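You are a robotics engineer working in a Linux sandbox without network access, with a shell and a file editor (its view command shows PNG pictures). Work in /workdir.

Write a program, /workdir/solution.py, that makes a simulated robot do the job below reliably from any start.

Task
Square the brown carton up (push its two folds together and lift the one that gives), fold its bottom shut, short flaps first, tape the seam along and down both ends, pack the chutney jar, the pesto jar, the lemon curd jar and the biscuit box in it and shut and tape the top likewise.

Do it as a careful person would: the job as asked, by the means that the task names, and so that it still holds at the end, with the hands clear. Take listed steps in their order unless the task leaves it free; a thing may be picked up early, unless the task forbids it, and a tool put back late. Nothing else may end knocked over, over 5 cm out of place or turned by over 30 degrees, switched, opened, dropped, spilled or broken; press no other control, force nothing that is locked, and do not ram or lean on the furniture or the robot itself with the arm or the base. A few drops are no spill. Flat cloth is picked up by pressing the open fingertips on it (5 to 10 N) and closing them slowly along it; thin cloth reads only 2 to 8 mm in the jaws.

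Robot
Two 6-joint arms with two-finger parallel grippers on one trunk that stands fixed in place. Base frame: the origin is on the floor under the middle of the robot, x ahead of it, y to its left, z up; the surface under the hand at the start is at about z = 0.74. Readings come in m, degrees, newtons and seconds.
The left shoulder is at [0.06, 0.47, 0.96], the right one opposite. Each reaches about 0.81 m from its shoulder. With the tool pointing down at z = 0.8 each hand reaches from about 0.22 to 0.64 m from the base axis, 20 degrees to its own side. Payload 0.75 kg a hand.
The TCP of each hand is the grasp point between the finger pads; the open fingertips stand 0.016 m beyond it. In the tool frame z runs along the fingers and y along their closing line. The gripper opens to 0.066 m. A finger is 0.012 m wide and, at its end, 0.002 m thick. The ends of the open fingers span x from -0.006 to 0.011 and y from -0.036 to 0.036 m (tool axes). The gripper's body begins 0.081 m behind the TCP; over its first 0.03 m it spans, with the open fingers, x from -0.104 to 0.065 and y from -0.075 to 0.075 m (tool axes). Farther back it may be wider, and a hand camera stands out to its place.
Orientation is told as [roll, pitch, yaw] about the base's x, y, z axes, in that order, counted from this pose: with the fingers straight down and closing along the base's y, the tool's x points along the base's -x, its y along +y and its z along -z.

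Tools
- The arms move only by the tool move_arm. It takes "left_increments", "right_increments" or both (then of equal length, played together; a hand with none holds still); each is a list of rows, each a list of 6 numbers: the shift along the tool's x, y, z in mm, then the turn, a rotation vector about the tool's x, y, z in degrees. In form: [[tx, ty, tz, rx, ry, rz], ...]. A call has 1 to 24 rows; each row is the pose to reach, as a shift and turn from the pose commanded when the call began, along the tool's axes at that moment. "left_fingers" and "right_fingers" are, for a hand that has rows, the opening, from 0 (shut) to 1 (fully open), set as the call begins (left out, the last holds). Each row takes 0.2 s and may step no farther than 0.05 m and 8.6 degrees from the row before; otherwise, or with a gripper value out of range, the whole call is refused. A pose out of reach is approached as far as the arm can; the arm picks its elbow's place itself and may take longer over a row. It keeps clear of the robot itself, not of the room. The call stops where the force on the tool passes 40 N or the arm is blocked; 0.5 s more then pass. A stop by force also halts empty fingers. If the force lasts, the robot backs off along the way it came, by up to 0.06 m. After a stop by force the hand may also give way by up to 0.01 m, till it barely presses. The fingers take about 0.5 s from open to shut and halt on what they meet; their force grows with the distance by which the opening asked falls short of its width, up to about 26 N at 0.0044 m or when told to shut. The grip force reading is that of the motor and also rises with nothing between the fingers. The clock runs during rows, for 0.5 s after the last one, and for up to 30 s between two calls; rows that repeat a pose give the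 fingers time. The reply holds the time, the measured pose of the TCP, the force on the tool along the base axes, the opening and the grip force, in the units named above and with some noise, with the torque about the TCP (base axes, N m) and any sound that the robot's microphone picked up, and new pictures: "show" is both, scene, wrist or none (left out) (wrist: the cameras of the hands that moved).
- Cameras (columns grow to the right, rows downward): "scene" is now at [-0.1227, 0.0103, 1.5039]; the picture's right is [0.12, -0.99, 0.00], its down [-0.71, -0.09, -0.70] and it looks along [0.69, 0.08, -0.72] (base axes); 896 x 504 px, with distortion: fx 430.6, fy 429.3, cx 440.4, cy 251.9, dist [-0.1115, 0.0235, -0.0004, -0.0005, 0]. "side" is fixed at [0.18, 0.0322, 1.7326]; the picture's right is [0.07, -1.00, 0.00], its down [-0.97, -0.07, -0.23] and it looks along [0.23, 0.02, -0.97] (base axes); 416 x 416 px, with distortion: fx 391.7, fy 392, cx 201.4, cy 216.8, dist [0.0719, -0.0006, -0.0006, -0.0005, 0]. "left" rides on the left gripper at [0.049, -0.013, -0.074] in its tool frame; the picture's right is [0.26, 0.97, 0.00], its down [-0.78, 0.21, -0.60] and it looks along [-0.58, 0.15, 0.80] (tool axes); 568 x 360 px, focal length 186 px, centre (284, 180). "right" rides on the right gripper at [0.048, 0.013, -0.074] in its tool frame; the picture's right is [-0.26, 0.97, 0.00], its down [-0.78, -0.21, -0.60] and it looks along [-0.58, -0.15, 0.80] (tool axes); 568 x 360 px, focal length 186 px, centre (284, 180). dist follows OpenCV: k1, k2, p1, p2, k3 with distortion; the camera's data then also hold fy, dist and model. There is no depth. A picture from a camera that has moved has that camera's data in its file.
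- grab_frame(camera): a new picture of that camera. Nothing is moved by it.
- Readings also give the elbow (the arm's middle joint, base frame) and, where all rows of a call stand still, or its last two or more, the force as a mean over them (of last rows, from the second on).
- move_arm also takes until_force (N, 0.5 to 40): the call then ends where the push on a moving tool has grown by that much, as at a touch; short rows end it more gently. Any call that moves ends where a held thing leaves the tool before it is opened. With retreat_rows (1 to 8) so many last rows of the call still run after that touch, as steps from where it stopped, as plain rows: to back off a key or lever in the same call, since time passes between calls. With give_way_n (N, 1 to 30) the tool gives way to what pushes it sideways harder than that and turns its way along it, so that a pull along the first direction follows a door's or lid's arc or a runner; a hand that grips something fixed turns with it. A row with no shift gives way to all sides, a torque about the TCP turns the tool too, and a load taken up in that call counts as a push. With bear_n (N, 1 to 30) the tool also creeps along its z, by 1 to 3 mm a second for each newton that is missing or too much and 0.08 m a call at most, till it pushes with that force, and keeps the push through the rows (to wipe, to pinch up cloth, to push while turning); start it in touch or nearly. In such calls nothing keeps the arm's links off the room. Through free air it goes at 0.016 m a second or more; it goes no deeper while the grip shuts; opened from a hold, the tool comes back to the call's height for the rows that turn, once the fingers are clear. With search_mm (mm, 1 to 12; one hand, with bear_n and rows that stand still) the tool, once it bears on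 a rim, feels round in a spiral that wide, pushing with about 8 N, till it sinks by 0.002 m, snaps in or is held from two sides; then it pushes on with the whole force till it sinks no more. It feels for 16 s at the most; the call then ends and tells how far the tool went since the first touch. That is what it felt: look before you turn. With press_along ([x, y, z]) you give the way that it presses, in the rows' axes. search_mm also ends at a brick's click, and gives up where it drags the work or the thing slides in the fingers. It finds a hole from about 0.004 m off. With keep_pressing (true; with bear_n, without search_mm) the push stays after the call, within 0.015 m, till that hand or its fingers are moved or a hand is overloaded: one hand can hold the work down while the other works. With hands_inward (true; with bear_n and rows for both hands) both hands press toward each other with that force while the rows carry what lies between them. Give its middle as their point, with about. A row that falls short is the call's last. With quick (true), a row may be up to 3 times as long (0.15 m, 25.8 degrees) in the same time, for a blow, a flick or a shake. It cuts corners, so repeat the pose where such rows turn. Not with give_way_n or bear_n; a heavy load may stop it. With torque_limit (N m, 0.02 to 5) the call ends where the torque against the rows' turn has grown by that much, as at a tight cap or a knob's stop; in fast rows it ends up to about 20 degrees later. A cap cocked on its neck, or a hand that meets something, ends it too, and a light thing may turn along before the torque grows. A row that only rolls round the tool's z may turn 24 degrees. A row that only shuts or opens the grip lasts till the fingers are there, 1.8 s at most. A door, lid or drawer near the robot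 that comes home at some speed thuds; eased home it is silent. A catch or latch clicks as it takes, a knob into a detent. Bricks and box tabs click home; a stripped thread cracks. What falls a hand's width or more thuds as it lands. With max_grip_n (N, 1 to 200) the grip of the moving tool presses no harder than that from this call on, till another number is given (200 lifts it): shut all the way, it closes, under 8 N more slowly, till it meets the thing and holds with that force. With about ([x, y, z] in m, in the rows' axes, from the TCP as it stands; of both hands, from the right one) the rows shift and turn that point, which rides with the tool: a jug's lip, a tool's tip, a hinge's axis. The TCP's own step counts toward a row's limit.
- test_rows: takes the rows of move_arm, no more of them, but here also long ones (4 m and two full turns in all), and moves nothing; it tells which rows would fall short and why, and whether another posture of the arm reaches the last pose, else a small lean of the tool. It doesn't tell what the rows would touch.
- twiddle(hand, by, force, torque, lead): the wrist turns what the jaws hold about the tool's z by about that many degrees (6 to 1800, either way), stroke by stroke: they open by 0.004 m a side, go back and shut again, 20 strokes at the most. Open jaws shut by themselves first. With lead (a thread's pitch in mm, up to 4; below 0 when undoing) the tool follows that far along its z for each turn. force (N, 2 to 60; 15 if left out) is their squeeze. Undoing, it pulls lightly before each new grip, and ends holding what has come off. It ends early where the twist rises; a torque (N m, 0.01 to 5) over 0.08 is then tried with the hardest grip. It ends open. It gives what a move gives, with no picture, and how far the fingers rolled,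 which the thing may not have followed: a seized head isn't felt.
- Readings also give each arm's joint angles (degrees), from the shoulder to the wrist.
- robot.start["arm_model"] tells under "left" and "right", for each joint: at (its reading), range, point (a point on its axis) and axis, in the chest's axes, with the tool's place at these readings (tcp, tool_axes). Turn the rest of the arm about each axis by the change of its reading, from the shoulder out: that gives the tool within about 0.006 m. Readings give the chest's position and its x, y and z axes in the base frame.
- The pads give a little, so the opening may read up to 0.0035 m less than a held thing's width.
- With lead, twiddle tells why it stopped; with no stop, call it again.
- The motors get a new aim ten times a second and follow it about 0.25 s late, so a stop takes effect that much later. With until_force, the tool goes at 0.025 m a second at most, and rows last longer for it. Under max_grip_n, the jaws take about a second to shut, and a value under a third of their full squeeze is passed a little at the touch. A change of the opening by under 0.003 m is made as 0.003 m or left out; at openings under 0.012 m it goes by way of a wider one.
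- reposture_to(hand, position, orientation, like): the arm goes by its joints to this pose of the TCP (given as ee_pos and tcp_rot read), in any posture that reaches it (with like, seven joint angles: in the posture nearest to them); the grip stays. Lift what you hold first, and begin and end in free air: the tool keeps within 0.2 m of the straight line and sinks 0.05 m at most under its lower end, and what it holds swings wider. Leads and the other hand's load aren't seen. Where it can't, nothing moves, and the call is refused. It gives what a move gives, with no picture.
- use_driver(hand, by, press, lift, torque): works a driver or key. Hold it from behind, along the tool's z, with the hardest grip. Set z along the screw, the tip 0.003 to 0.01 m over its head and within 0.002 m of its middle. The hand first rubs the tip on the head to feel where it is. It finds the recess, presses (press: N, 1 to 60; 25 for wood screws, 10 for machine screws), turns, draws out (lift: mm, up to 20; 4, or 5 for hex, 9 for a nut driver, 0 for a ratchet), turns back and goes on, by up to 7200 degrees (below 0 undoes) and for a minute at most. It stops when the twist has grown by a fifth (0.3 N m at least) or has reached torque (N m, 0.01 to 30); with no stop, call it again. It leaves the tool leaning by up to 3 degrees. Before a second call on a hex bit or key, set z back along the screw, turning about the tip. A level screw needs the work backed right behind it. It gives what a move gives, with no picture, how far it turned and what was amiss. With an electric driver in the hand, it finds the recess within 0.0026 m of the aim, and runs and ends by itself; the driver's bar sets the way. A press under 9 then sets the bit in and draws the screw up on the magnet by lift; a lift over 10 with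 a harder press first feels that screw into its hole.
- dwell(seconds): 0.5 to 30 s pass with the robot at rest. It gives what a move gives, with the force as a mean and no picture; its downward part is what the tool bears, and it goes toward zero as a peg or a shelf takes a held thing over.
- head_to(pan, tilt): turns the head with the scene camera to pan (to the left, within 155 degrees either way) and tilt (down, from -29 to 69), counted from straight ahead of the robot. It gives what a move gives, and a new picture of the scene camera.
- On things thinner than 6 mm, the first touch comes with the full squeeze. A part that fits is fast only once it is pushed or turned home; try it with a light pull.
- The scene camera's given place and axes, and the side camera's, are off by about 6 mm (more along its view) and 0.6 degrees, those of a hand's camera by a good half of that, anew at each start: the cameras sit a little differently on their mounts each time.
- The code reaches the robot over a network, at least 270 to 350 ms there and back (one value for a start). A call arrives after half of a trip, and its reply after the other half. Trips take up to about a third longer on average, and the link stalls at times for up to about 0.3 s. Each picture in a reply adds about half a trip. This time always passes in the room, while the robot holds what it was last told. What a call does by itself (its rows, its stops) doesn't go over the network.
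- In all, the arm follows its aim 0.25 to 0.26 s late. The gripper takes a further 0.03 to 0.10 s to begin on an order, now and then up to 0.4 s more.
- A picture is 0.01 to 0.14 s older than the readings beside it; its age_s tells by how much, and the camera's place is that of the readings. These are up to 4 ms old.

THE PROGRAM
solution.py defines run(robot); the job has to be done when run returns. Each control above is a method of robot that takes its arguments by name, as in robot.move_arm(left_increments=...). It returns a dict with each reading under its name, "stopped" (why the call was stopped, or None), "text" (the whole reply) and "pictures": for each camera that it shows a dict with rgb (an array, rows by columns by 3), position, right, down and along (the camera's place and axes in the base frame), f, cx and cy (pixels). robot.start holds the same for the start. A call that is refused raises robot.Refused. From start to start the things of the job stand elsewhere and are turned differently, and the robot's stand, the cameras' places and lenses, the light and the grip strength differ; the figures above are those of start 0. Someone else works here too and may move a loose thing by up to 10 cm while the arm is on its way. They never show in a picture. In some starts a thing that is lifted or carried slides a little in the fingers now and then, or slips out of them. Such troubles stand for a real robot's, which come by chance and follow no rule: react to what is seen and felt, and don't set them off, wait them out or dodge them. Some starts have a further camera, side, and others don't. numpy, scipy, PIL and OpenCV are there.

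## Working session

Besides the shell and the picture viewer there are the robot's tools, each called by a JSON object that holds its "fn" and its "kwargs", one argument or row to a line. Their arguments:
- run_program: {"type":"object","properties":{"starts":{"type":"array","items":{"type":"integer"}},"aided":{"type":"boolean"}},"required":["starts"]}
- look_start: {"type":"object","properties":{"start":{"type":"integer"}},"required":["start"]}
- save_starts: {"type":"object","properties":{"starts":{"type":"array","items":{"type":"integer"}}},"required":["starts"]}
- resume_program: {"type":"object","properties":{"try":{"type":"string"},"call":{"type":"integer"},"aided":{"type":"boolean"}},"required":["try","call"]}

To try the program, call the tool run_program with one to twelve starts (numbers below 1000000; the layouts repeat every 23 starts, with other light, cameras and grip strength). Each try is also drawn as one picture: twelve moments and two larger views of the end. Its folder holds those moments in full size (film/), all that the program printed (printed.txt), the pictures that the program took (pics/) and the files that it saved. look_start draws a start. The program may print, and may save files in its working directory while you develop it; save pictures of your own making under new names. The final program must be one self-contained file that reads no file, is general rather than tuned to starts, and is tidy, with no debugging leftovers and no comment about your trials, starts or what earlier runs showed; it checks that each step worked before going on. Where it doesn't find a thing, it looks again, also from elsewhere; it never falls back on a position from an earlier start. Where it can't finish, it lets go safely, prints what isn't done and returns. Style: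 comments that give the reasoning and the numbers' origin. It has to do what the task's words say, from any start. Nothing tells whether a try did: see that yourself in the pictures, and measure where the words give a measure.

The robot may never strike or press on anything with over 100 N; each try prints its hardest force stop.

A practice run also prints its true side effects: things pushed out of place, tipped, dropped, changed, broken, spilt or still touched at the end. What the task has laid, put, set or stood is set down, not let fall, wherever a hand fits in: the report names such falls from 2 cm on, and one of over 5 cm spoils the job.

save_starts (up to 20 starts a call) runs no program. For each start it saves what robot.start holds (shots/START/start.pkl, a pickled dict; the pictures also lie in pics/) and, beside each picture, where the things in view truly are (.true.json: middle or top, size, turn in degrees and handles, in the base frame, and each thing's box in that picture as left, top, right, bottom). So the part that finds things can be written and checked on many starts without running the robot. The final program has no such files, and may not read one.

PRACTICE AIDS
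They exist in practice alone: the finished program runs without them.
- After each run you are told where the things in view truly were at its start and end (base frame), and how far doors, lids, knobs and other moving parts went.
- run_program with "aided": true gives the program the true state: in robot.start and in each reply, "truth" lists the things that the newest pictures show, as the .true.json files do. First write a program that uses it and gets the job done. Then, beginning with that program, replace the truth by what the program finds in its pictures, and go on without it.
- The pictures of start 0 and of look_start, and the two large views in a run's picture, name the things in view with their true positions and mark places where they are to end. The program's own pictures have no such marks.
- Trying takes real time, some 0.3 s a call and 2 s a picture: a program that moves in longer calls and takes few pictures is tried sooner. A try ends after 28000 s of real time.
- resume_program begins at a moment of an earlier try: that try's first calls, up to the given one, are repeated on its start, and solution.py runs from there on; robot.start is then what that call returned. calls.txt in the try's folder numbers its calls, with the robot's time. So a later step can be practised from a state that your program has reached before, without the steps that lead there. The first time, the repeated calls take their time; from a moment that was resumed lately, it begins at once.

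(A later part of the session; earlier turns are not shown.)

```bash
cd /workdir && ls && ls src dev && wc -l src/* dev/*.py && cat mk.sh && cat src/a_core.py
```

```text
L
__pycache__
dev
mk.sh
pics
runs
shots
solution.py
src
start0
v
dev:
an1.py
an2.py
an3.py
an4.py
an5.py
cal.py
cam.py
dry.py
e1.py
e10.py
e11.py
e12.py
e13.py
e14.py
e15.py
e2.py
e3.py
e4.py
e5.py
e6.py
e7.py
e8.py
e9.py
gun0.py
hooks.py
lay.py
lib.py
mont.py
p1.py
p1r.py
p2.py
p3.py
p4.py
q1.py
q2.py
q3.py
q4.py
q5.py
q6.py
q7.py
q8.py
q9.py
t.py
zone.py

src:
a_core.py
c_square.py
d_flaps.py
  299 src/a_core.py
  161 src/c_square.py
   42 src/d_flaps.py
   14 dev/an1.py
   24 dev/an2.py
   28 dev/an3.py
   17 dev/an4.py
   22 dev/an5.py
   19 dev/cal.py
   19 dev/cam.py
  109 dev/dry.py
   23 dev/e1.py
   26 dev/e10.py
   16 dev/e11.py
   17 dev/e12.py
   17 dev/e13.py
   18 dev/e14.py
   10 dev/e15.py
   20 dev/e2.py
   16 dev/e3.py
   10 dev/e4.py
   12 dev/e5.py
   33 dev/e6.py
   23 dev/e7.py
   19 dev/e8.py
   21 dev/e9.py
   19 dev/gun0.py
   73 dev/hooks.py
   27 dev/lay.py
  137 dev/lib.py
   23 dev/mont.py
    6 dev/p1.py
    4 dev/p1r.py
   15 dev/p2.py
   15 dev/p3.py
   18 dev/p4.py
   10 dev/q1.py
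   24 dev/q2.py
   29 dev/q3.py
   15 dev/q4.py
   25 dev/q5.py
   22 dev/q6.py
    7 dev/q7.py
   26 dev/q8.py
   11 dev/q9.py
    6 dev/t.py
   24 dev/zone.py
 1571 total
#!/bin/bash
cd /workdir; cat src/*.py dev/hooks.py dev/gun0.py "$@" > solution.py; python3 -m py_compile solution.py
import warnings

import cv2
import numpy as np
from scipy import ndimage, optimize
from scipy.spatial.transform import Rotation

warnings.filterwarnings("ignore", message="Gimbal lock")


class Failed(Exception):
    """A step did not work and cannot be repeated to any purpose."""


# ----------------------------------------------------------------------------
# Geometry.  A pose is a pair (position, rotation matrix) in the base frame.
# ----------------------------------------------------------------------------
X, Y, Z = np.eye(3)
FINGERS_DOWN = np.diag([-1.0, 1.0, -1.0])


def vec(*parts):
    return np.array(parts, float)


def unit(v):
    return np.asarray(v, float) / np.linalg.norm(v)


def flat(v):
    return np.asarray(v, float) * (1, 1, 0)


def heading(degrees):
    return vec(np.cos(np.radians(degrees)), np.sin(np.radians(degrees)), 0)


def bearing(v):
    return float(np.degrees(np.arctan2(v[1], v[0])))


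def wrap(degrees, period=360):
    return (degrees + period / 2) % period - period / 2


def turn(axis, degrees):
    return Rotation.from_rotvec(unit(axis) * np.radians(degrees)).as_matrix()


def rotvec(matrix):
    return np.degrees(Rotation.from_matrix(matrix).as_rotvec())


def tool_axes(along, back):
    """Tool frame whose fingers point `along` and whose x (the camera's side) is nearest to `back`."""
    z = unit(along)
    x = unit(back - (back @ z) * z)
    return np.column_stack([x, np.cross(z, x), z])


def leaning(toward, tilt):
    """Fingers `tilt` degrees up from straight down toward a level direction, camera below."""
    s, c = np.sin(np.radians(tilt)), np.cos(np.radians(tilt))
    return tool_axes(toward * s - Z * c, -toward * c - Z * s)


TIP = 0.016  # the fingertips stand this far beyond the TCP


def tips_at(point, axes):
    return point - axes[:, 2] * TIP, axes


# ----------------------------------------------------------------------------
# The arms.  Link lengths and joint ranges are those of robot.start["arm_model"].
# ----------------------------------------------------------------------------
UPPER_ARM = vec(0.05955, 0, 0.3)
FOREARM, HAND = 0.3, 0.1998
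RANGES = np.array([[-175, 175], [-104, 70], [2, 178], [-175, 175], [-105, 126], [-175, 175]], float)
STIFFNESS = vec(84, 265, 240, 64, 120, 20)  # N m / rad, from the force readings while pressing


class Arm:
    """Kinematics of one arm, and the command that brings its soft joints to a wanted pose."""

    def __init__(self, name):
        self.name = name
        self.sign = 1 if name == "right" else -1
        self.shoulder = vec(0.06, -0.47 * self.sign, 0.96)
        self.nose = Z * TIP  # the point that pushes, in the tool's frame

    def read(self, reply):
        name = self.name
        axes = Rotation.from_euler("xyz", reply[name + "_tcp_rot"], degrees=True).as_matrix()
        self.pose = vec(*reply[name + "_ee_pos"]), axes @ FINGERS_DOWN
        self.joints = np.delete(vec(*reply[name + "_joint angles"]), 2)
        self.force = vec(*reply[name + "_wrist_force"])
        self.gap = reply[name + "_finger_gap"]

    def take_stock(self):
        """After a stop the robot's command is the measured pose."""
        self.goal = self.sent = self.pose
        self.goal_joints = self.joints
        self.lean = np.zeros(6)
        self.trim = np.zeros(6)
        self.push = np.zeros(3)

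    def chain(self, q):
        """Elbow, wrist and tool pose at these joint angles."""
        axes = turn(Z, self.sign * q[0]) @ turn(Y, q[1])
        elbow = self.shoulder + axes @ UPPER_ARM
        axes = axes @ turn(Y, q[2] - 90)
        wrist = elbow + axes[:, 0] * FOREARM
        axes = axes @ turn(X, self.sign * q[3]) @ turn(Y, q[4]) @ turn(X, self.sign * q[5])
        return elbow, wrist, (wrist + axes[:, 0] * HAND, axes[:, ::-1] * (-1, 1, 1))

    def postures(self, pose):
        """The two elbow-up solutions (wrist plain, wrist flipped), or none when out of reach."""
        position, axes = pose
        wrist = position - axes[:, 2] * HAND - self.shoulder
        upper, span, out = np.linalg.norm(UPPER_ARM), np.linalg.norm(wrist), np.hypot(*wrist[:2])
        cosine = (upper ** 2 + span ** 2 - FOREARM ** 2) / (2 * upper * span)
        if abs(cosine) > 1:
            return []
        rise = np.arctan2(wrist[2], out) + np.arccos(cosine)
        slope = np.degrees(np.arctan2(wrist[2] - upper * np.sin(rise), out - upper * np.cos(rise)))
        shoulder = 90 - np.degrees(rise + np.arctan2(UPPER_ARM[0], UPPER_ARM[2]))
        forearm = turn(Z, bearing(wrist)) @ turn(Y, -slope)
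        a, b, c = Rotation.from_matrix(forearm.T @ (axes * (-1, 1, 1))[:, ::-1]).as_euler("XYX", degrees=True)
        arm = self.sign * bearing(wrist), shoulder, 90 - slope - shoulder
        return [vec(*arm, self.sign * a, b, self.sign * c),
                vec(*arm, wrap(self.sign * a + 180), -b, wrap(self.sign * c + 180))]

    def nearest(self, pose, q):
        """The posture that a continuous motion from q takes; rolls may run past their ranges."""
        found = [q + wrap(p - q) for p in self.postures(pose)]
        return min(found, key=lambda p: np.abs(p - q).sum()) if found else None

    def aim(self, pose, fade=True):
        """Make `pose` the goal and return the command for it: goal plus sag plus friction lag."""
        q = self.nearest(pose, self.goal_joints)
        if q is None or room(q) < 0:
            raise Failed(f"the {self.name} arm cannot reach {np.round(pose[0], 3)}")
        self.lean = np.clip(self.lean + (q - self.goal_joints) / 0.2, -1, 1)
        if fade:  # a correction only holds near the place where it was measured
            self.trim = self.trim * np.exp(-np.linalg.norm(pose[0] - self.goal[0]) / 0.15)
        self.goal, self.goal_joints = pose, q
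        # Fitted to the joint readings in free air: gravity pulls shoulder and elbow down, and a moving
        # joint trails by its friction, which in the shoulder grows with the hand's lever (degrees).
        lever = np.linalg.norm(flat(pose[0] - pose[1][:, 2] * HAND * 0.6 - self.shoulder))
        sag = vec(0, 2.75 * lever - 0.25, 0.5, 0, 0, 0)
        friction = vec(0.15, 1.8 * lever - 0.05, 0.53, 0.2, 0.22, 0.22)
        give = self.give(q, self.push) if self.push.any() else 0
        return self.chain(np.clip(q - sag + self.lean * friction + self.trim + give, *RANGES.T))[2]

    def give(self, q, force):
        """By how many degrees the joints must be sent past q to press with this force."""
        tips = [pose[0] + pose[1] @ self.nose for *_, pose in map(self.chain, [q, *(q + np.eye(6) * 0.1)])]
        return np.degrees((tips[1:] - tips[0]) @ force / np.radians(0.1) / STIFFNESS)

    @property
    def lag(self):
        """How far the tool has stayed behind its goal: about 2 mm in free air, more against a thing."""
        return self.goal[0] - self.pose[0]

    @property
    def tips(self):
        return self.pose[0] + self.pose[1][:, 2] * TIP

    def shifted(self, by):
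        return self.goal[0] + by, self.goal[1]


def room(q):
    """Degrees left to the nearest joint limit."""
    return float(np.minimum(q - RANGES[:, 0], RANGES[:, 1] - q).min())


def between(start, end, count):
    swing = Rotation.from_matrix(start[1].T @ end[1]).as_rotvec()
    return [(start[0] + (end[0] - start[0]) * t, start[1] @ Rotation.from_rotvec(swing * t).as_matrix())
            for t in np.arange(1, count + 1) / count]


def increment(base, pose):
    return [*map(float, base[1].T @ (pose[0] - base[0]) * 1000), *map(float, rotvec(base[1].T @ pose[1]))]


class Body:
    """Both arms, moved by poses in the base frame."""

    def __init__(self, robot):
        self.robot = robot
        self.left, self.right = self.arms = Arm("left"), Arm("right")
        for arm in self.arms:
            arm.read(robot.start)
            arm.take_stock()

    def call(self, name, **arguments):
        reply = getattr(self.robot, name)(**arguments)
        if "left_ee_pos" in reply:
            for arm in self.arms:
                arm.read(reply)
        return reply

    def reposture(self, arm, q):
        """Go to these joint angles by the robot's own planner, which also makes the command known."""
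        arm.goal_joints, arm.lean, arm.trim = q, np.zeros(6), np.zeros(6)
        position, axes = arm.sent = arm.aim(arm.chain(q)[2])
        self.call("reposture_to", hand=arm.name, position=position.tolist(), like=np.insert(q, 2, 0).tolist(),
                  orientation=Rotation.from_matrix(axes @ FINGERS_DOWN).as_euler("xyz", degrees=True).tolist())

    def move(self, paths, step=0.03, swing=6.0, fingers=None, push=None, rest=0, **options):
        """Play {arm: pose or list of poses} together.  Returns why the robot stopped, or None.

        step (m) and swing (degrees) limit a row of 0.2 s; rest adds rows that stand still;
        push is {arm: force} that the fingertips are to exert from the first of the poses on.
        """
        fingers, push = fingers or {}, push or {}
        paths = {arm: [path] if isinstance(path, tuple) else list(path) for arm, path in paths.items()}
        for arm in (*fingers, *push):
            paths.setdefault(arm, [arm.goal])
        rows = {arm: [] for arm in paths}
        for i in range(max(map(len, paths.values()))):
            ends = {arm: path[min(i, len(path) - 1)] for arm, path in paths.items()}
            gains = {arm: push.get(arm, arm.push) - arm.push for arm in paths}
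            count = int(np.ceil(max(max(np.linalg.norm(end[0] - arm.goal[0]) / step, np.linalg.norm(gains[arm]) / 4,
                                        np.linalg.norm(rotvec(arm.goal[1].T @ end[1])) / swing, 1)
                                    for arm, end in ends.items()) - 1e-6))
            for arm, end in ends.items():
                for pose in between(arm.goal, end, count):
                    arm.push = arm.push + gains[arm] / count
                    rows[arm].append(arm.aim(pose))
        return self.send({arm: poses + poses[-1:] * rest for arm, poses in rows.items()}, fingers, **options)

    def send(self, commands, fingers=None, **options):
        """Send {arm: commanded poses}, with rows added where a step is over the robot's limit."""
        rows = {arm: [arm.sent] for arm in commands}
        for poses in zip(*commands.values()):
            steps = [increment(rows[arm][-1], pose) for arm, pose in zip(rows, poses)]
            count = 1 + int(max(max(np.linalg.norm(step[:3]) / 49, np.linalg.norm(step[3:]) / 8.4) for step in steps))
            for arm, pose in zip(rows, poses):
                rows[arm] += between(rows[arm][-1], pose, count)
        for first in range(1, len(next(iter(rows.values()))), 24):
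            arguments = dict(options)
            for arm, poses in rows.items():
                batch = poses[first:first + 24]
                arguments[arm.name + "_increments"] = [increment(arm.sent, pose) for pose in batch]
                arm.sent = batch[-1]
                if fingers and arm in fingers and first == 1:
                    arguments[arm.name + "_fingers"] = float(fingers[arm])
            reply = self.call("move_arm", **arguments)
            stopped = reply["stopped"] or ("out of reach" if "out of reach" in reply["text"] else None)
            if stopped:
                for arm in rows:
                    arm.take_stock()
                return stopped
        return None

    def settle(self, *arms):
        """In free air: take out what the readings show to be left of the error."""
        rows = {}
        for arm in arms:
            error = arm.goal_joints - arm.nearest(arm.pose, arm.goal_joints)
            error[3:] *= abs(arm.goal_joints[4]) > 12  # a straight wrist's rolls are ill-defined
            lean = np.clip(arm.lean + error / 0.2, -1, 1)
            arm.lean, arm.trim = lean, np.clip(arm.trim + 0.8 * error, -2.5, 2.5)
            rows[arm] = [arm.aim(arm.goal)]
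        return self.send(rows)

    def place(self, paths, **options):
        """Move through free air and settle."""
        return self.move(paths, **options) or self.settle(*paths)

    def grip(self, fingers, **options):
        return self.move({}, fingers=fingers, rest=3, **options)

    def travel(self, targets, **options):
        """Go by the joints to {arm: joint angles}; the caller sees to it that the way is free."""
        count = max(np.max(np.abs(q - arm.goal_joints) / (3.5, 3, 4, 5, 4, 6)) for arm, q in targets.items())
        shares = np.linspace(0, 1, int(count) + 2)[1:]
        return self.move({arm: [arm.chain(arm.goal_joints + (q - arm.goal_joints) * t)[2] for t in shares]
                          for arm, q in targets.items()}, step=0.045, swing=7.5, **options)

    def feel(self, ways, reach, lag=0.004, step=0.004):
        """Advance {arm: direction} in steps till each arm trails by `lag`, so touches something.

        The force readings carry up to 15 N of friction, while the pose readings are steady.
        Returns the arms that touched within `reach`.
        """
        ways, touched = dict(ways), []
        for _ in range(int(np.ceil(reach / step))):
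            stopped = self.move({arm: arm.shifted(way * step) for arm, way in ways.items()})
            for arm in [arm for arm, way in ways.items() if stopped or arm.lag @ way > lag]:
                touched.append(arm)
                del ways[arm]
            if not ways:
                break
        return touched
```

```bash
cd /workdir && cat src/c_square.py src/d_flaps.py && cat dev/hooks.py dev/gun0.py
```

```text
# ----------------------------------------------------------------------------
# Squaring the carton.  Flat, it has a frame: `origin` under the middle of the front wall, `across`
# from its left fold to its right one, and `up` toward the top flaps.
# ----------------------------------------------------------------------------
TABLE = 0.74
LENGTH, WIDTH, HEIGHT, FLAP, BOARD = 0.2, 0.15, 0.101, 0.074, 0.0035
SQUARING_PLACE = vec(0.39, -0.10, TABLE), heading(-70)  # clear of the tray, both folds in easy reach


def drag_flat(body, origin, across):
    """Slide the flat carton to the squaring place under both hands: one hand alone would spin it."""
    def pads(origin, across, height):
        return {body.left: tips_at(origin - across * 0.07 + Z * height, leaning(across, 12)),
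                body.right: tips_at(origin + across * 0.2 + Z * height, leaning(-across, 12))}

    body.place(pads(origin, across, 0.035), fingers={body.left: 1, body.right: 1})
    body.move(pads(origin, across, 0.008), step=0.008)
    body.move(pads(*SQUARING_PLACE, 0.008), step=0.012)
    body.move({arm: [(arm.pose[0] + Z * 0.005, arm.goal[1]), (arm.pose[0] + Z * 0.055, arm.goal[1])]
               for arm in body.arms})


def corner_at(point, toward, tilt):
    """The shut, leaning hand with the upper corner of its 12 mm wide fingertips at `point`."""
    axes = leaning(toward, tilt)
    return tips_at(point + axes[:, 0] * 0.006, axes)


def square_up(body, origin, across, raised):
    """Push the two folds together and lift the right one till the tube pops open, then bend it square.

    The push only buckles the carton where it acts on the creases themselves, 3.5 and 9 mm above the
    table.  A fingertip that stands on the table meets them with its upper corner when it leans by 15
    and by 42 degrees; `raised` lifts the right one further.  Tells whether the fold followed.
    """
    left, right = body.arms
    up = np.cross(Z, across)
    folds = origin - across * LENGTH / 2, origin + across * (LENGTH / 2 + WIDTH)

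    def outside(gap, height):
        return {left: corner_at(folds[0] - across * gap + Z * (height + 0.003), across, 15),
                right: corner_at(folds[1] + across * gap + Z * (height + 0.008), -across, 42)}

    body.move(outside(0.025, 0.06), fingers={left: 0, right: 0})
    body.place(outside(0.016, 0.016))
    body.feel({left: -Z, right: -Z}, 0.03, lag=0.003, step=0.003)
    body.move({left: (flat(left.goal[0]) + Z * (left.pose[0][2] - 0.004), left.goal[1]),
               right: (flat(right.goal[0]) + Z * (right.pose[0][2] + raised), right.goal[1])})
    if not body.feel({right: -across}, 0.09, lag=0.014, step=0.007):
        return False
    right.goal = right.pose[0], right.goal[1]
    crease = right.tips - right.goal[1][:, 0] * 0.006 - turn(-up, 2) @ across * WIDTH

    def fold(angle, shift=0.0):
        """The fingertip's corner stays in the notch of the fold, which turns half as fast as the wall."""
        return corner_at(crease + shift + turn(-up, angle) @ across * WIDTH, -across,
                         np.interp(angle, (20, 50, 90), (42, 25, 3)))

    def squeeze(angle, force):
        return {right: -unit(across * LENGTH + turn(-up, angle) @ across * WIDTH) * force}

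    # At 44 degrees the fold of a carton that is still flat lies 23 mm outside the arc.
    for angle, force in ((2, 6), (6, 12), (10, 18), (14, 21), (21, 12), (32, 7), (44, 6)):
        body.move({right: fold(angle)}, push=squeeze(angle, force), step=0.01, rest=1)
        body.st('%d %d'%(angle,force),[right]); body.ang()
        if abs(right.lag @ across) > 0.012:
            return False

    # The creases spring back by 50 degrees, so the tube is opened to 80 to stay open at 30.  The rising
    # left wall would meet the left hand's camera: that hand leans away, a little sideways to keep its
    # wrist bent, and the tube is handed to the right meanwhile so that it does not lean over the tray.
    stop = left.tips + Z * 0.003
    for angle, aside, ahead, lean in ((46, 0.01, 0, 15), (50, 0.04, 0, 22), (62, 0.06, 0, 33), (78, 0.07, 0, 40),
                                      (62, 0.06, 0.01, 33), (48, 0.04, 0.02, 22), (32, 0.02, 0.02, 15)):
        shift = across * aside + up * ahead
        axes = tool_axes(across * np.tan(np.radians(lean)) - up * (lean - 15) / 90 - Z, -across)
        body.move({right: fold(angle, shift), left: tips_at(stop + shift, axes)},
                  push=squeeze(angle, 6), step=0.012, swing=4)
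        body.st(angle); body.ang()
    body.move({right: right.goal}, push={right: np.zeros(3)})
    body.move({right: [right.shifted(across * 0.02), right.shifted(across * 0.02 + Z * 0.1)],
               left: [left.shifted(Z * 0.03 - across * 0.02), tips_at(stop + Z * 0.25 - across * 0.04, leaning(across, 10))]})
    return True


PARKED = vec(40, -9, 96, 0, 93, 5)  # either arm's joints with the hand high on its own side
WORK_PLACE = vec(0.35, -0.07, TABLE), heading(155)  # both hands reach all four flaps, and the gun the seam
RIM = TABLE + FLAP + HEIGHT  # height of the upper creases while the tube stands on its lower flaps




def pinch(crease, outward, angle, back, radius=0.05):
    """The hand that holds a flap by its free edge, `angle` degrees inward from upright."""
    flap = turn(np.cross(outward, Z), angle) @ Z
    return crease + flap * radius, tool_axes(-flap, back)


def long_flaps(body, centre, along, corner, spreads=(0, 0)):
    """Both hands' poses on the long flaps of a tube whose corner angle is `corner`, 90 being square.

    They hold toward opposite corners, so that bringing them together squares the tube.
    """
    side = np.cross(Z, along)
    half = turn(Z, corner) @ along * WIDTH / 2
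    return {body.left: pinch(centre - half - along * 0.04, -side, -spreads[0], along),
            body.right: pinch(centre + half + along * 0.02, side, -spreads[1], along)}


def stand_tube(body, crease, across, corner):
    """Take the lying tube by its upper bottom flap, stand it bottom up and bend it square."""
    left, right = body.arms
    up = np.cross(Z, across)
    grasp = crease + across * 0.02 - up * 0.05

    def dipping(tilt):
        return tool_axes(turn(across, -tilt) @ up, across)

    # There is no room behind the flap for a straight way in: the lower finger swings under its edge.
    body.move({right: (grasp - up * 0.03 + Z * 0.11, dipping(75))}, fingers={right: 0.65})
    body.place({right: (grasp - up * 0.035 + Z * 0.03, dipping(50))}, step=0.02, swing=4)
    body.move({right: [(grasp - up * 0.02 + Z * 0.004, dipping(40)), (grasp, dipping(24))]}, step=0.012, swing=4)
    body.settle(right)
    body.grip({right: 0})
    body.st('grip'); body.ang()

    # Turning about the level long edge keeps the tube's weight from shearing it.
    hung = long_flaps(body, vec(0.31, -0.12, RIM + 0.02), heading(-112), corner)
    body.move({right: [(grasp + Z * 0.07 + up * 0.01, dipping(32)), (grasp + Z * 0.15 + up * 0.02, dipping(55)),
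                       (grasp + Z * 0.18 + up * 0.02, dipping(90)), hung[right]]}, step=0.015, swing=4)
    body.settle(right)
    body.ang('hung')


def bend_square(body, crease, along):
    """The left hand takes the other long flap, at `crease`, and both bend the hanging tube square."""
    left, right = body.arms
    point, axes = pinch(crease - along * 0.04, np.cross(along, Z), 0, along)
    body.travel({left: left.nearest((point + Z * 0.06 + Y * 0.02, axes), left.goal_joints)}, fingers={left: 0.65})
    body.place({left: (point + Z * 0.045, axes)})
    body.move({left: (point, axes)}, step=0.015)
    body.grip({left: 0})
    body.st('both'); body.ang()
    # The creases spring back by about 47 degrees: bent to their limit of 135 they leave the tube square.
    # A crease is stiff till it has once been bent by 20 degrees.  The left flap is loosened here, for a
    # push to fold it later; the right one stays stiff, for the short flaps to square the tube against.
    for x, y, yaw, corner, spreads in (
            (0.32, -0.10, -135, 60, (5, 5)), (0.33, -0.07, -155, 90, (20, 5)), (0.33, -0.06, -170, 115, (40, 5)),
            (0.33, -0.06, -175, 148, (52, 5)), (0.33, -0.06, -175, 122, (30, 5)), (0.32, -0.05, -172, 104, (-8, 6))):
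        body.move(long_flaps(body, vec(x, y, RIM + 0.02), heading(yaw), corner, spreads), step=0.01, swing=4)
        body.st(corner); body.ang()
    body.grip({left: 0.7})
    body.move({left: left.shifted(Z * 0.05 + Y * 0.03)})
    body.travel({left: PARKED})
    body.move({right: long_flaps(body, vec(0.345, -0.06, RIM + 0.014), heading(148), 102)[right]}, step=0.01, swing=4)
    body.feel({right: -Z}, 0.02, lag=0.002, step=0.003)
    body.grip({right: 0.7})
    body.move({right: right.shifted(Z * 0.055)})
    body.ang('free')


# ----------------------------------------------------------------------------
# Folding the flaps.  A flap is given by the middle of its crease and the direction out of the box.
# ----------------------------------------------------------------------------
OPENING = 0.066


def on_flap(crease, outward, angle, radius):
    """A point of a flap that stands `angle` degrees inward from upright."""
    return crease + turn(np.cross(outward, Z), angle) @ Z * radius


def nip(crease, outward, side, angle, tilt, radius=0.034):
    """The hand that pinches a flap, its tips `radius` from the point `crease`.

    It leans by `tilt` in the flap's plane toward `side`, where its camera is.
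    """
    flap = turn(np.cross(outward, Z), angle) @ Z
    s, c = np.sin(np.radians(tilt)), np.cos(np.radians(tilt))
    return tips_at(crease + flap * radius, tool_axes(-flap * c - side * s, side * c - flap * s))


def bend_flap(body, arm, hold, angles):
    """Bend a flap in a pinch, `hold(angle)` being the hand's pose: a push would shove the light carton."""
    point, axes = hold(angles[0])
    body.move({arm: (point - axes[:, 2] * 0.055, axes)}, fingers={arm: 0.8})
    body.place({arm: (point, axes)}, step=0.015)
    body.grip({arm: 0})
    body.st('pinched',[arm]); body.ang()
    for start, end in zip(angles, angles[1:]):
        body.move({arm: [hold(angle) for angle in np.linspace(start, end, 5)[1:]]}, step=0.01, swing=4)
        body.st('bent',[arm]); body.ang()
    body.grip({arm: 0.7})
    body.move({arm: arm.shifted(-arm.goal[1][:, 2] * 0.055)})
    body.ang('left')


def prod(crease, outward, angle, lean, back, radius=0.056):
    """The shut hand with its tips on a flap, leaning away from the box."""
    return tips_at(on_flap(crease, outward, angle, radius) + turn(np.cross(outward, Z), angle) @ outward * 0.004,
                   tool_axes(turn(np.cross(outward, Z), -lean) @ -Z, back))

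# ======================= development hooks =======================
import builtins,pickle,os,glob,time as _time
np.set_printoptions(precision=4, suppress=True, linewidth=200)
_log=open('log.txt','a') if os.path.exists('.link') else None
def log(*a):
    builtins.print(*a,file=_log,flush=True) if _log else builtins.print(*a)
A=vec
_Body=Body
class Body(_Body):
    def __init__(s,robot,resume=None):
        _Body.__init__(s,robot); s.n=0; s.T={}; s.hist={}; s.note(robot.start); s.extra={}
        if resume:
            run,n=resume; H=pickle.load(open(glob.glob('/workdir/runs/%s*/hist.pkl'%run)[0],'rb'))
            s.n=n; s.hist={k:v for k,v in H.items() if k<=n}; st=pickle.loads(H[n])
            for a in s.arms:
                if n and 'left_ee_pos' in robot.start: a.__dict__.update({k:v for k,v in st[a.name].items() if k not in('pose','joints','force','gap')})
                else: a.__dict__.update(st[a.name])
            s.T=st['T']; s.extra=st['extra']
        else:
            for a in s.arms: s.reposture(a,a.joints)
    def note(s,r):
        for t in r.get('truth') or []: s.T[t['name']]=dict(t,at=s.n)
        if r.get('stopped'): log('STOPPED',s.n,r['stopped'][:110])
        ex=[l for l in r['text'].split('\n') if l and not l.startswith(('left_','right_','chest','head pan','time_s','taken','left joints allow','right joints allow','stops so far','stopped in'))]
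        if ex: log('  [%d]'%s.n,' | '.join(ex))
    def call(s,name,**k):
        r=_Body.call(s,name,**k); s.n+=1; s.note(r)
        if r.get('stopped') and not getattr(s,'soft',0): s.ang('stop'); raise SystemExit
        for a in s.arms:
            if a.name+'_increments' in k and abs(a.joints[4])<18: log('   !! %s q5=%.0f at %d'%(a.name,a.joints[4],s.n))
        if 0:
            with open('stiff.pkl','ab') as f: pickle.dump([(a.name,a.nearest(a.sent,a.goal_joints),a.joints,a.force,r[a.name+'_moment']) for a in s.arms],f)
        return r
    def mark(s,tag=None):
        s.hist[s.n]=pickle.dumps(dict(left=s.left.__dict__,right=s.right.__dict__,T=s.T,extra=s.extra)); pickle.dump(s.hist,open('hist.pkl','wb'))
        if tag: log('== MARK',tag,s.n)
    def grab(s,*cams):
        for c in cams: r=s.call('grab_frame',camera=c)
        return r['pictures'][cams[-1]]
    def st(s,tag='',arms=None):
        s.mark()
        log(tag,'#%d'%s.n,*['%s tip%s lag%s F%s g%.4f'%(a.name[0],a.tips.round(3),(a.lag*1000).round(0),a.force.round(0),a.gap) for a in arms or s.arms])
    def ang(s,tag='',cam='scene'):
        if cam: s.grab(cam)
        o=[]; s.mark()
        for n,t in sorted(s.T.items()):
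            if 'now' in t and t['at']>=s.n-1 and (abs(t['now'])>2.5 or 'flap' not in n) and n[13:] not in('back wall','right wall'): o.append('%s=%.0f'%(''.join(w[0] for w in n.split()[2:]) if 'flap' not in n else n.split()[2][:2]+n.split()[3][0].upper(),t['now']))
        c=s.T.get('brown carton',{})
        log(tag,'#%d'%s.n,' '.join(o),'| c',c.get('centre'),c.get('yaw'),c.get('tilt'),'' if c.get('at',0)>=s.n-1 else 'old')
    def repo(s,arm,pose,flip=0):
        q=arm.postures(pose)[flip]; arm.goal_joints=q; arm.lean*=0; arm.trim*=0; p,R=arm.sent=arm.aim(pose)
        return s.call('reposture_to',hand=arm.name,position=list(map(float,p)),orientation=list(map(float,Rotation.from_matrix(R@FINGERS_DOWN).as_euler('xyz',degrees=True))),like=list(map(float,np.insert(q,2,0))))
def flat_frame(T):
    i=T['brown carton inside']; u=heading(i['yaw']); v=np.cross(Z,u)
    o=A(*i['top'])+v*.0445; o[2]=.74
    return o,u,v
def dump(b,*names):
    for n,t in sorted(b.T.items()):
        if t['at']>=b.n-1 and any(k in n for k in names): log('    ',n,{k:v for k,v in t.items() if k not in('name','box','at','moves','shut_open')})
def cframe(b):
    c=b.T['brown carton']; u=heading(c['yaw']); return A(*c['centre'][:2],.74),u,np.cross(Z,u)
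def hinge(b,name):
    t=b.T['brown carton '+name+' flap']; ax=unit(A(*t['axis'])); return A(*t['pivot']),ax,np.cross(ax,Z)
def flap(b,name):
    """crease middle, outward direction, angle of a flap from the truth, the tube standing."""
    t=b.T['brown carton '+name+' flap']; p=A(*t['pivot']); ax=unit(flat(A(*t['axis'])))
    return p,np.cross(Z,ax),t['now']
def park(b,arm):
    b.travel({arm:arm.nearest((A(.3,-arm.sign*.27,1.08),tool_axes(-Z,arm.goal[1][:,0])),arm.goal_joints)})
def frame(b,w='bottom'):
    N=flap(b,'right '+w)[0]; F=flap(b,'left '+w)[0]; a=np.cross(flap(b,'back '+w)[1],Z)
    return (N+F)/2,a,np.cross(Z,a)
al=np.radians(47)
eT=A(np.cos(al),0,np.sin(al)); nT=A(0,-1,0); G=np.column_stack([eT,nT,np.cross(eT,nT)])
ROLLER=G@A(.194,-.0325,.013)
def gunpose(P,T,phi):
    zg=np.cross(Z,T); e=-(T*np.cos(np.radians(phi))+Z*np.sin(np.radians(phi))); R=np.column_stack([e,np.cross(zg,e),zg])@G.T
    return P-R@ROLLER,R
def gun(b,cam='side'):
    b.grab(cam); t=b.T.get('red tape gun'); R=b.right
    d=R.pose[1].T@(A(*t['centre'])-A(*t['handles'][0]))
    log('   gun',t['centre'],t['yaw'],t['tilt'],t['foot_top_z'],'ang %.1f'%np.degrees(np.arctan2(d[2],d[0])),'c in tool',(R.pose[1].T@(t['centre']-R.pose[0])).round(3),'old' if t['at']<b.n else '',{k:v for k,v in t.items() if k not in('name','centre','yaw','tilt','foot_top_z','handles','at','size','box')})
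def gunat(b,cam='scene',tag=''):
    """true roller place (from the truth's centre and handle) against the reading's."""
    b.grab(cam); t=b.T.get('red tape gun'); R=b.right; p,Rm=R.pose
    c=A(*t['centre']); h=A(*t['handles'][0]); Gm=Rm@G
    # the handle point lies at (-93,-18,0) from the centre
    d0=Gm@unit(A(.093,.018,0)); d=unit(c-h); ax=np.cross(d0,d); Gt=turn(ax,np.degrees(np.arcsin(np.linalg.norm(ax))))@Gm
    r=c+Gt@A(.141,-.0505,0); r0=p+Rm@ROLLER
    log('   gun',tag,'#%d'%b.n,'roller',r.round(3),'minus read',((r-r0)*1000).round(0),'lag',((R.goal[0]+R.goal[1]@ROLLER-r0)*1000).round(0),'F',R.force.round(0),'yaw',t['yaw'],t['tilt'],'old' if t['at']<b.n else '',{k:v for k,v in t.items() if k not in('name','centre','yaw','tilt','foot_top_z','handles','at','size','box')},[n for n in b.T if 'tape' in n and 'gun' not in n])
    b.mark(); return r-r0
```

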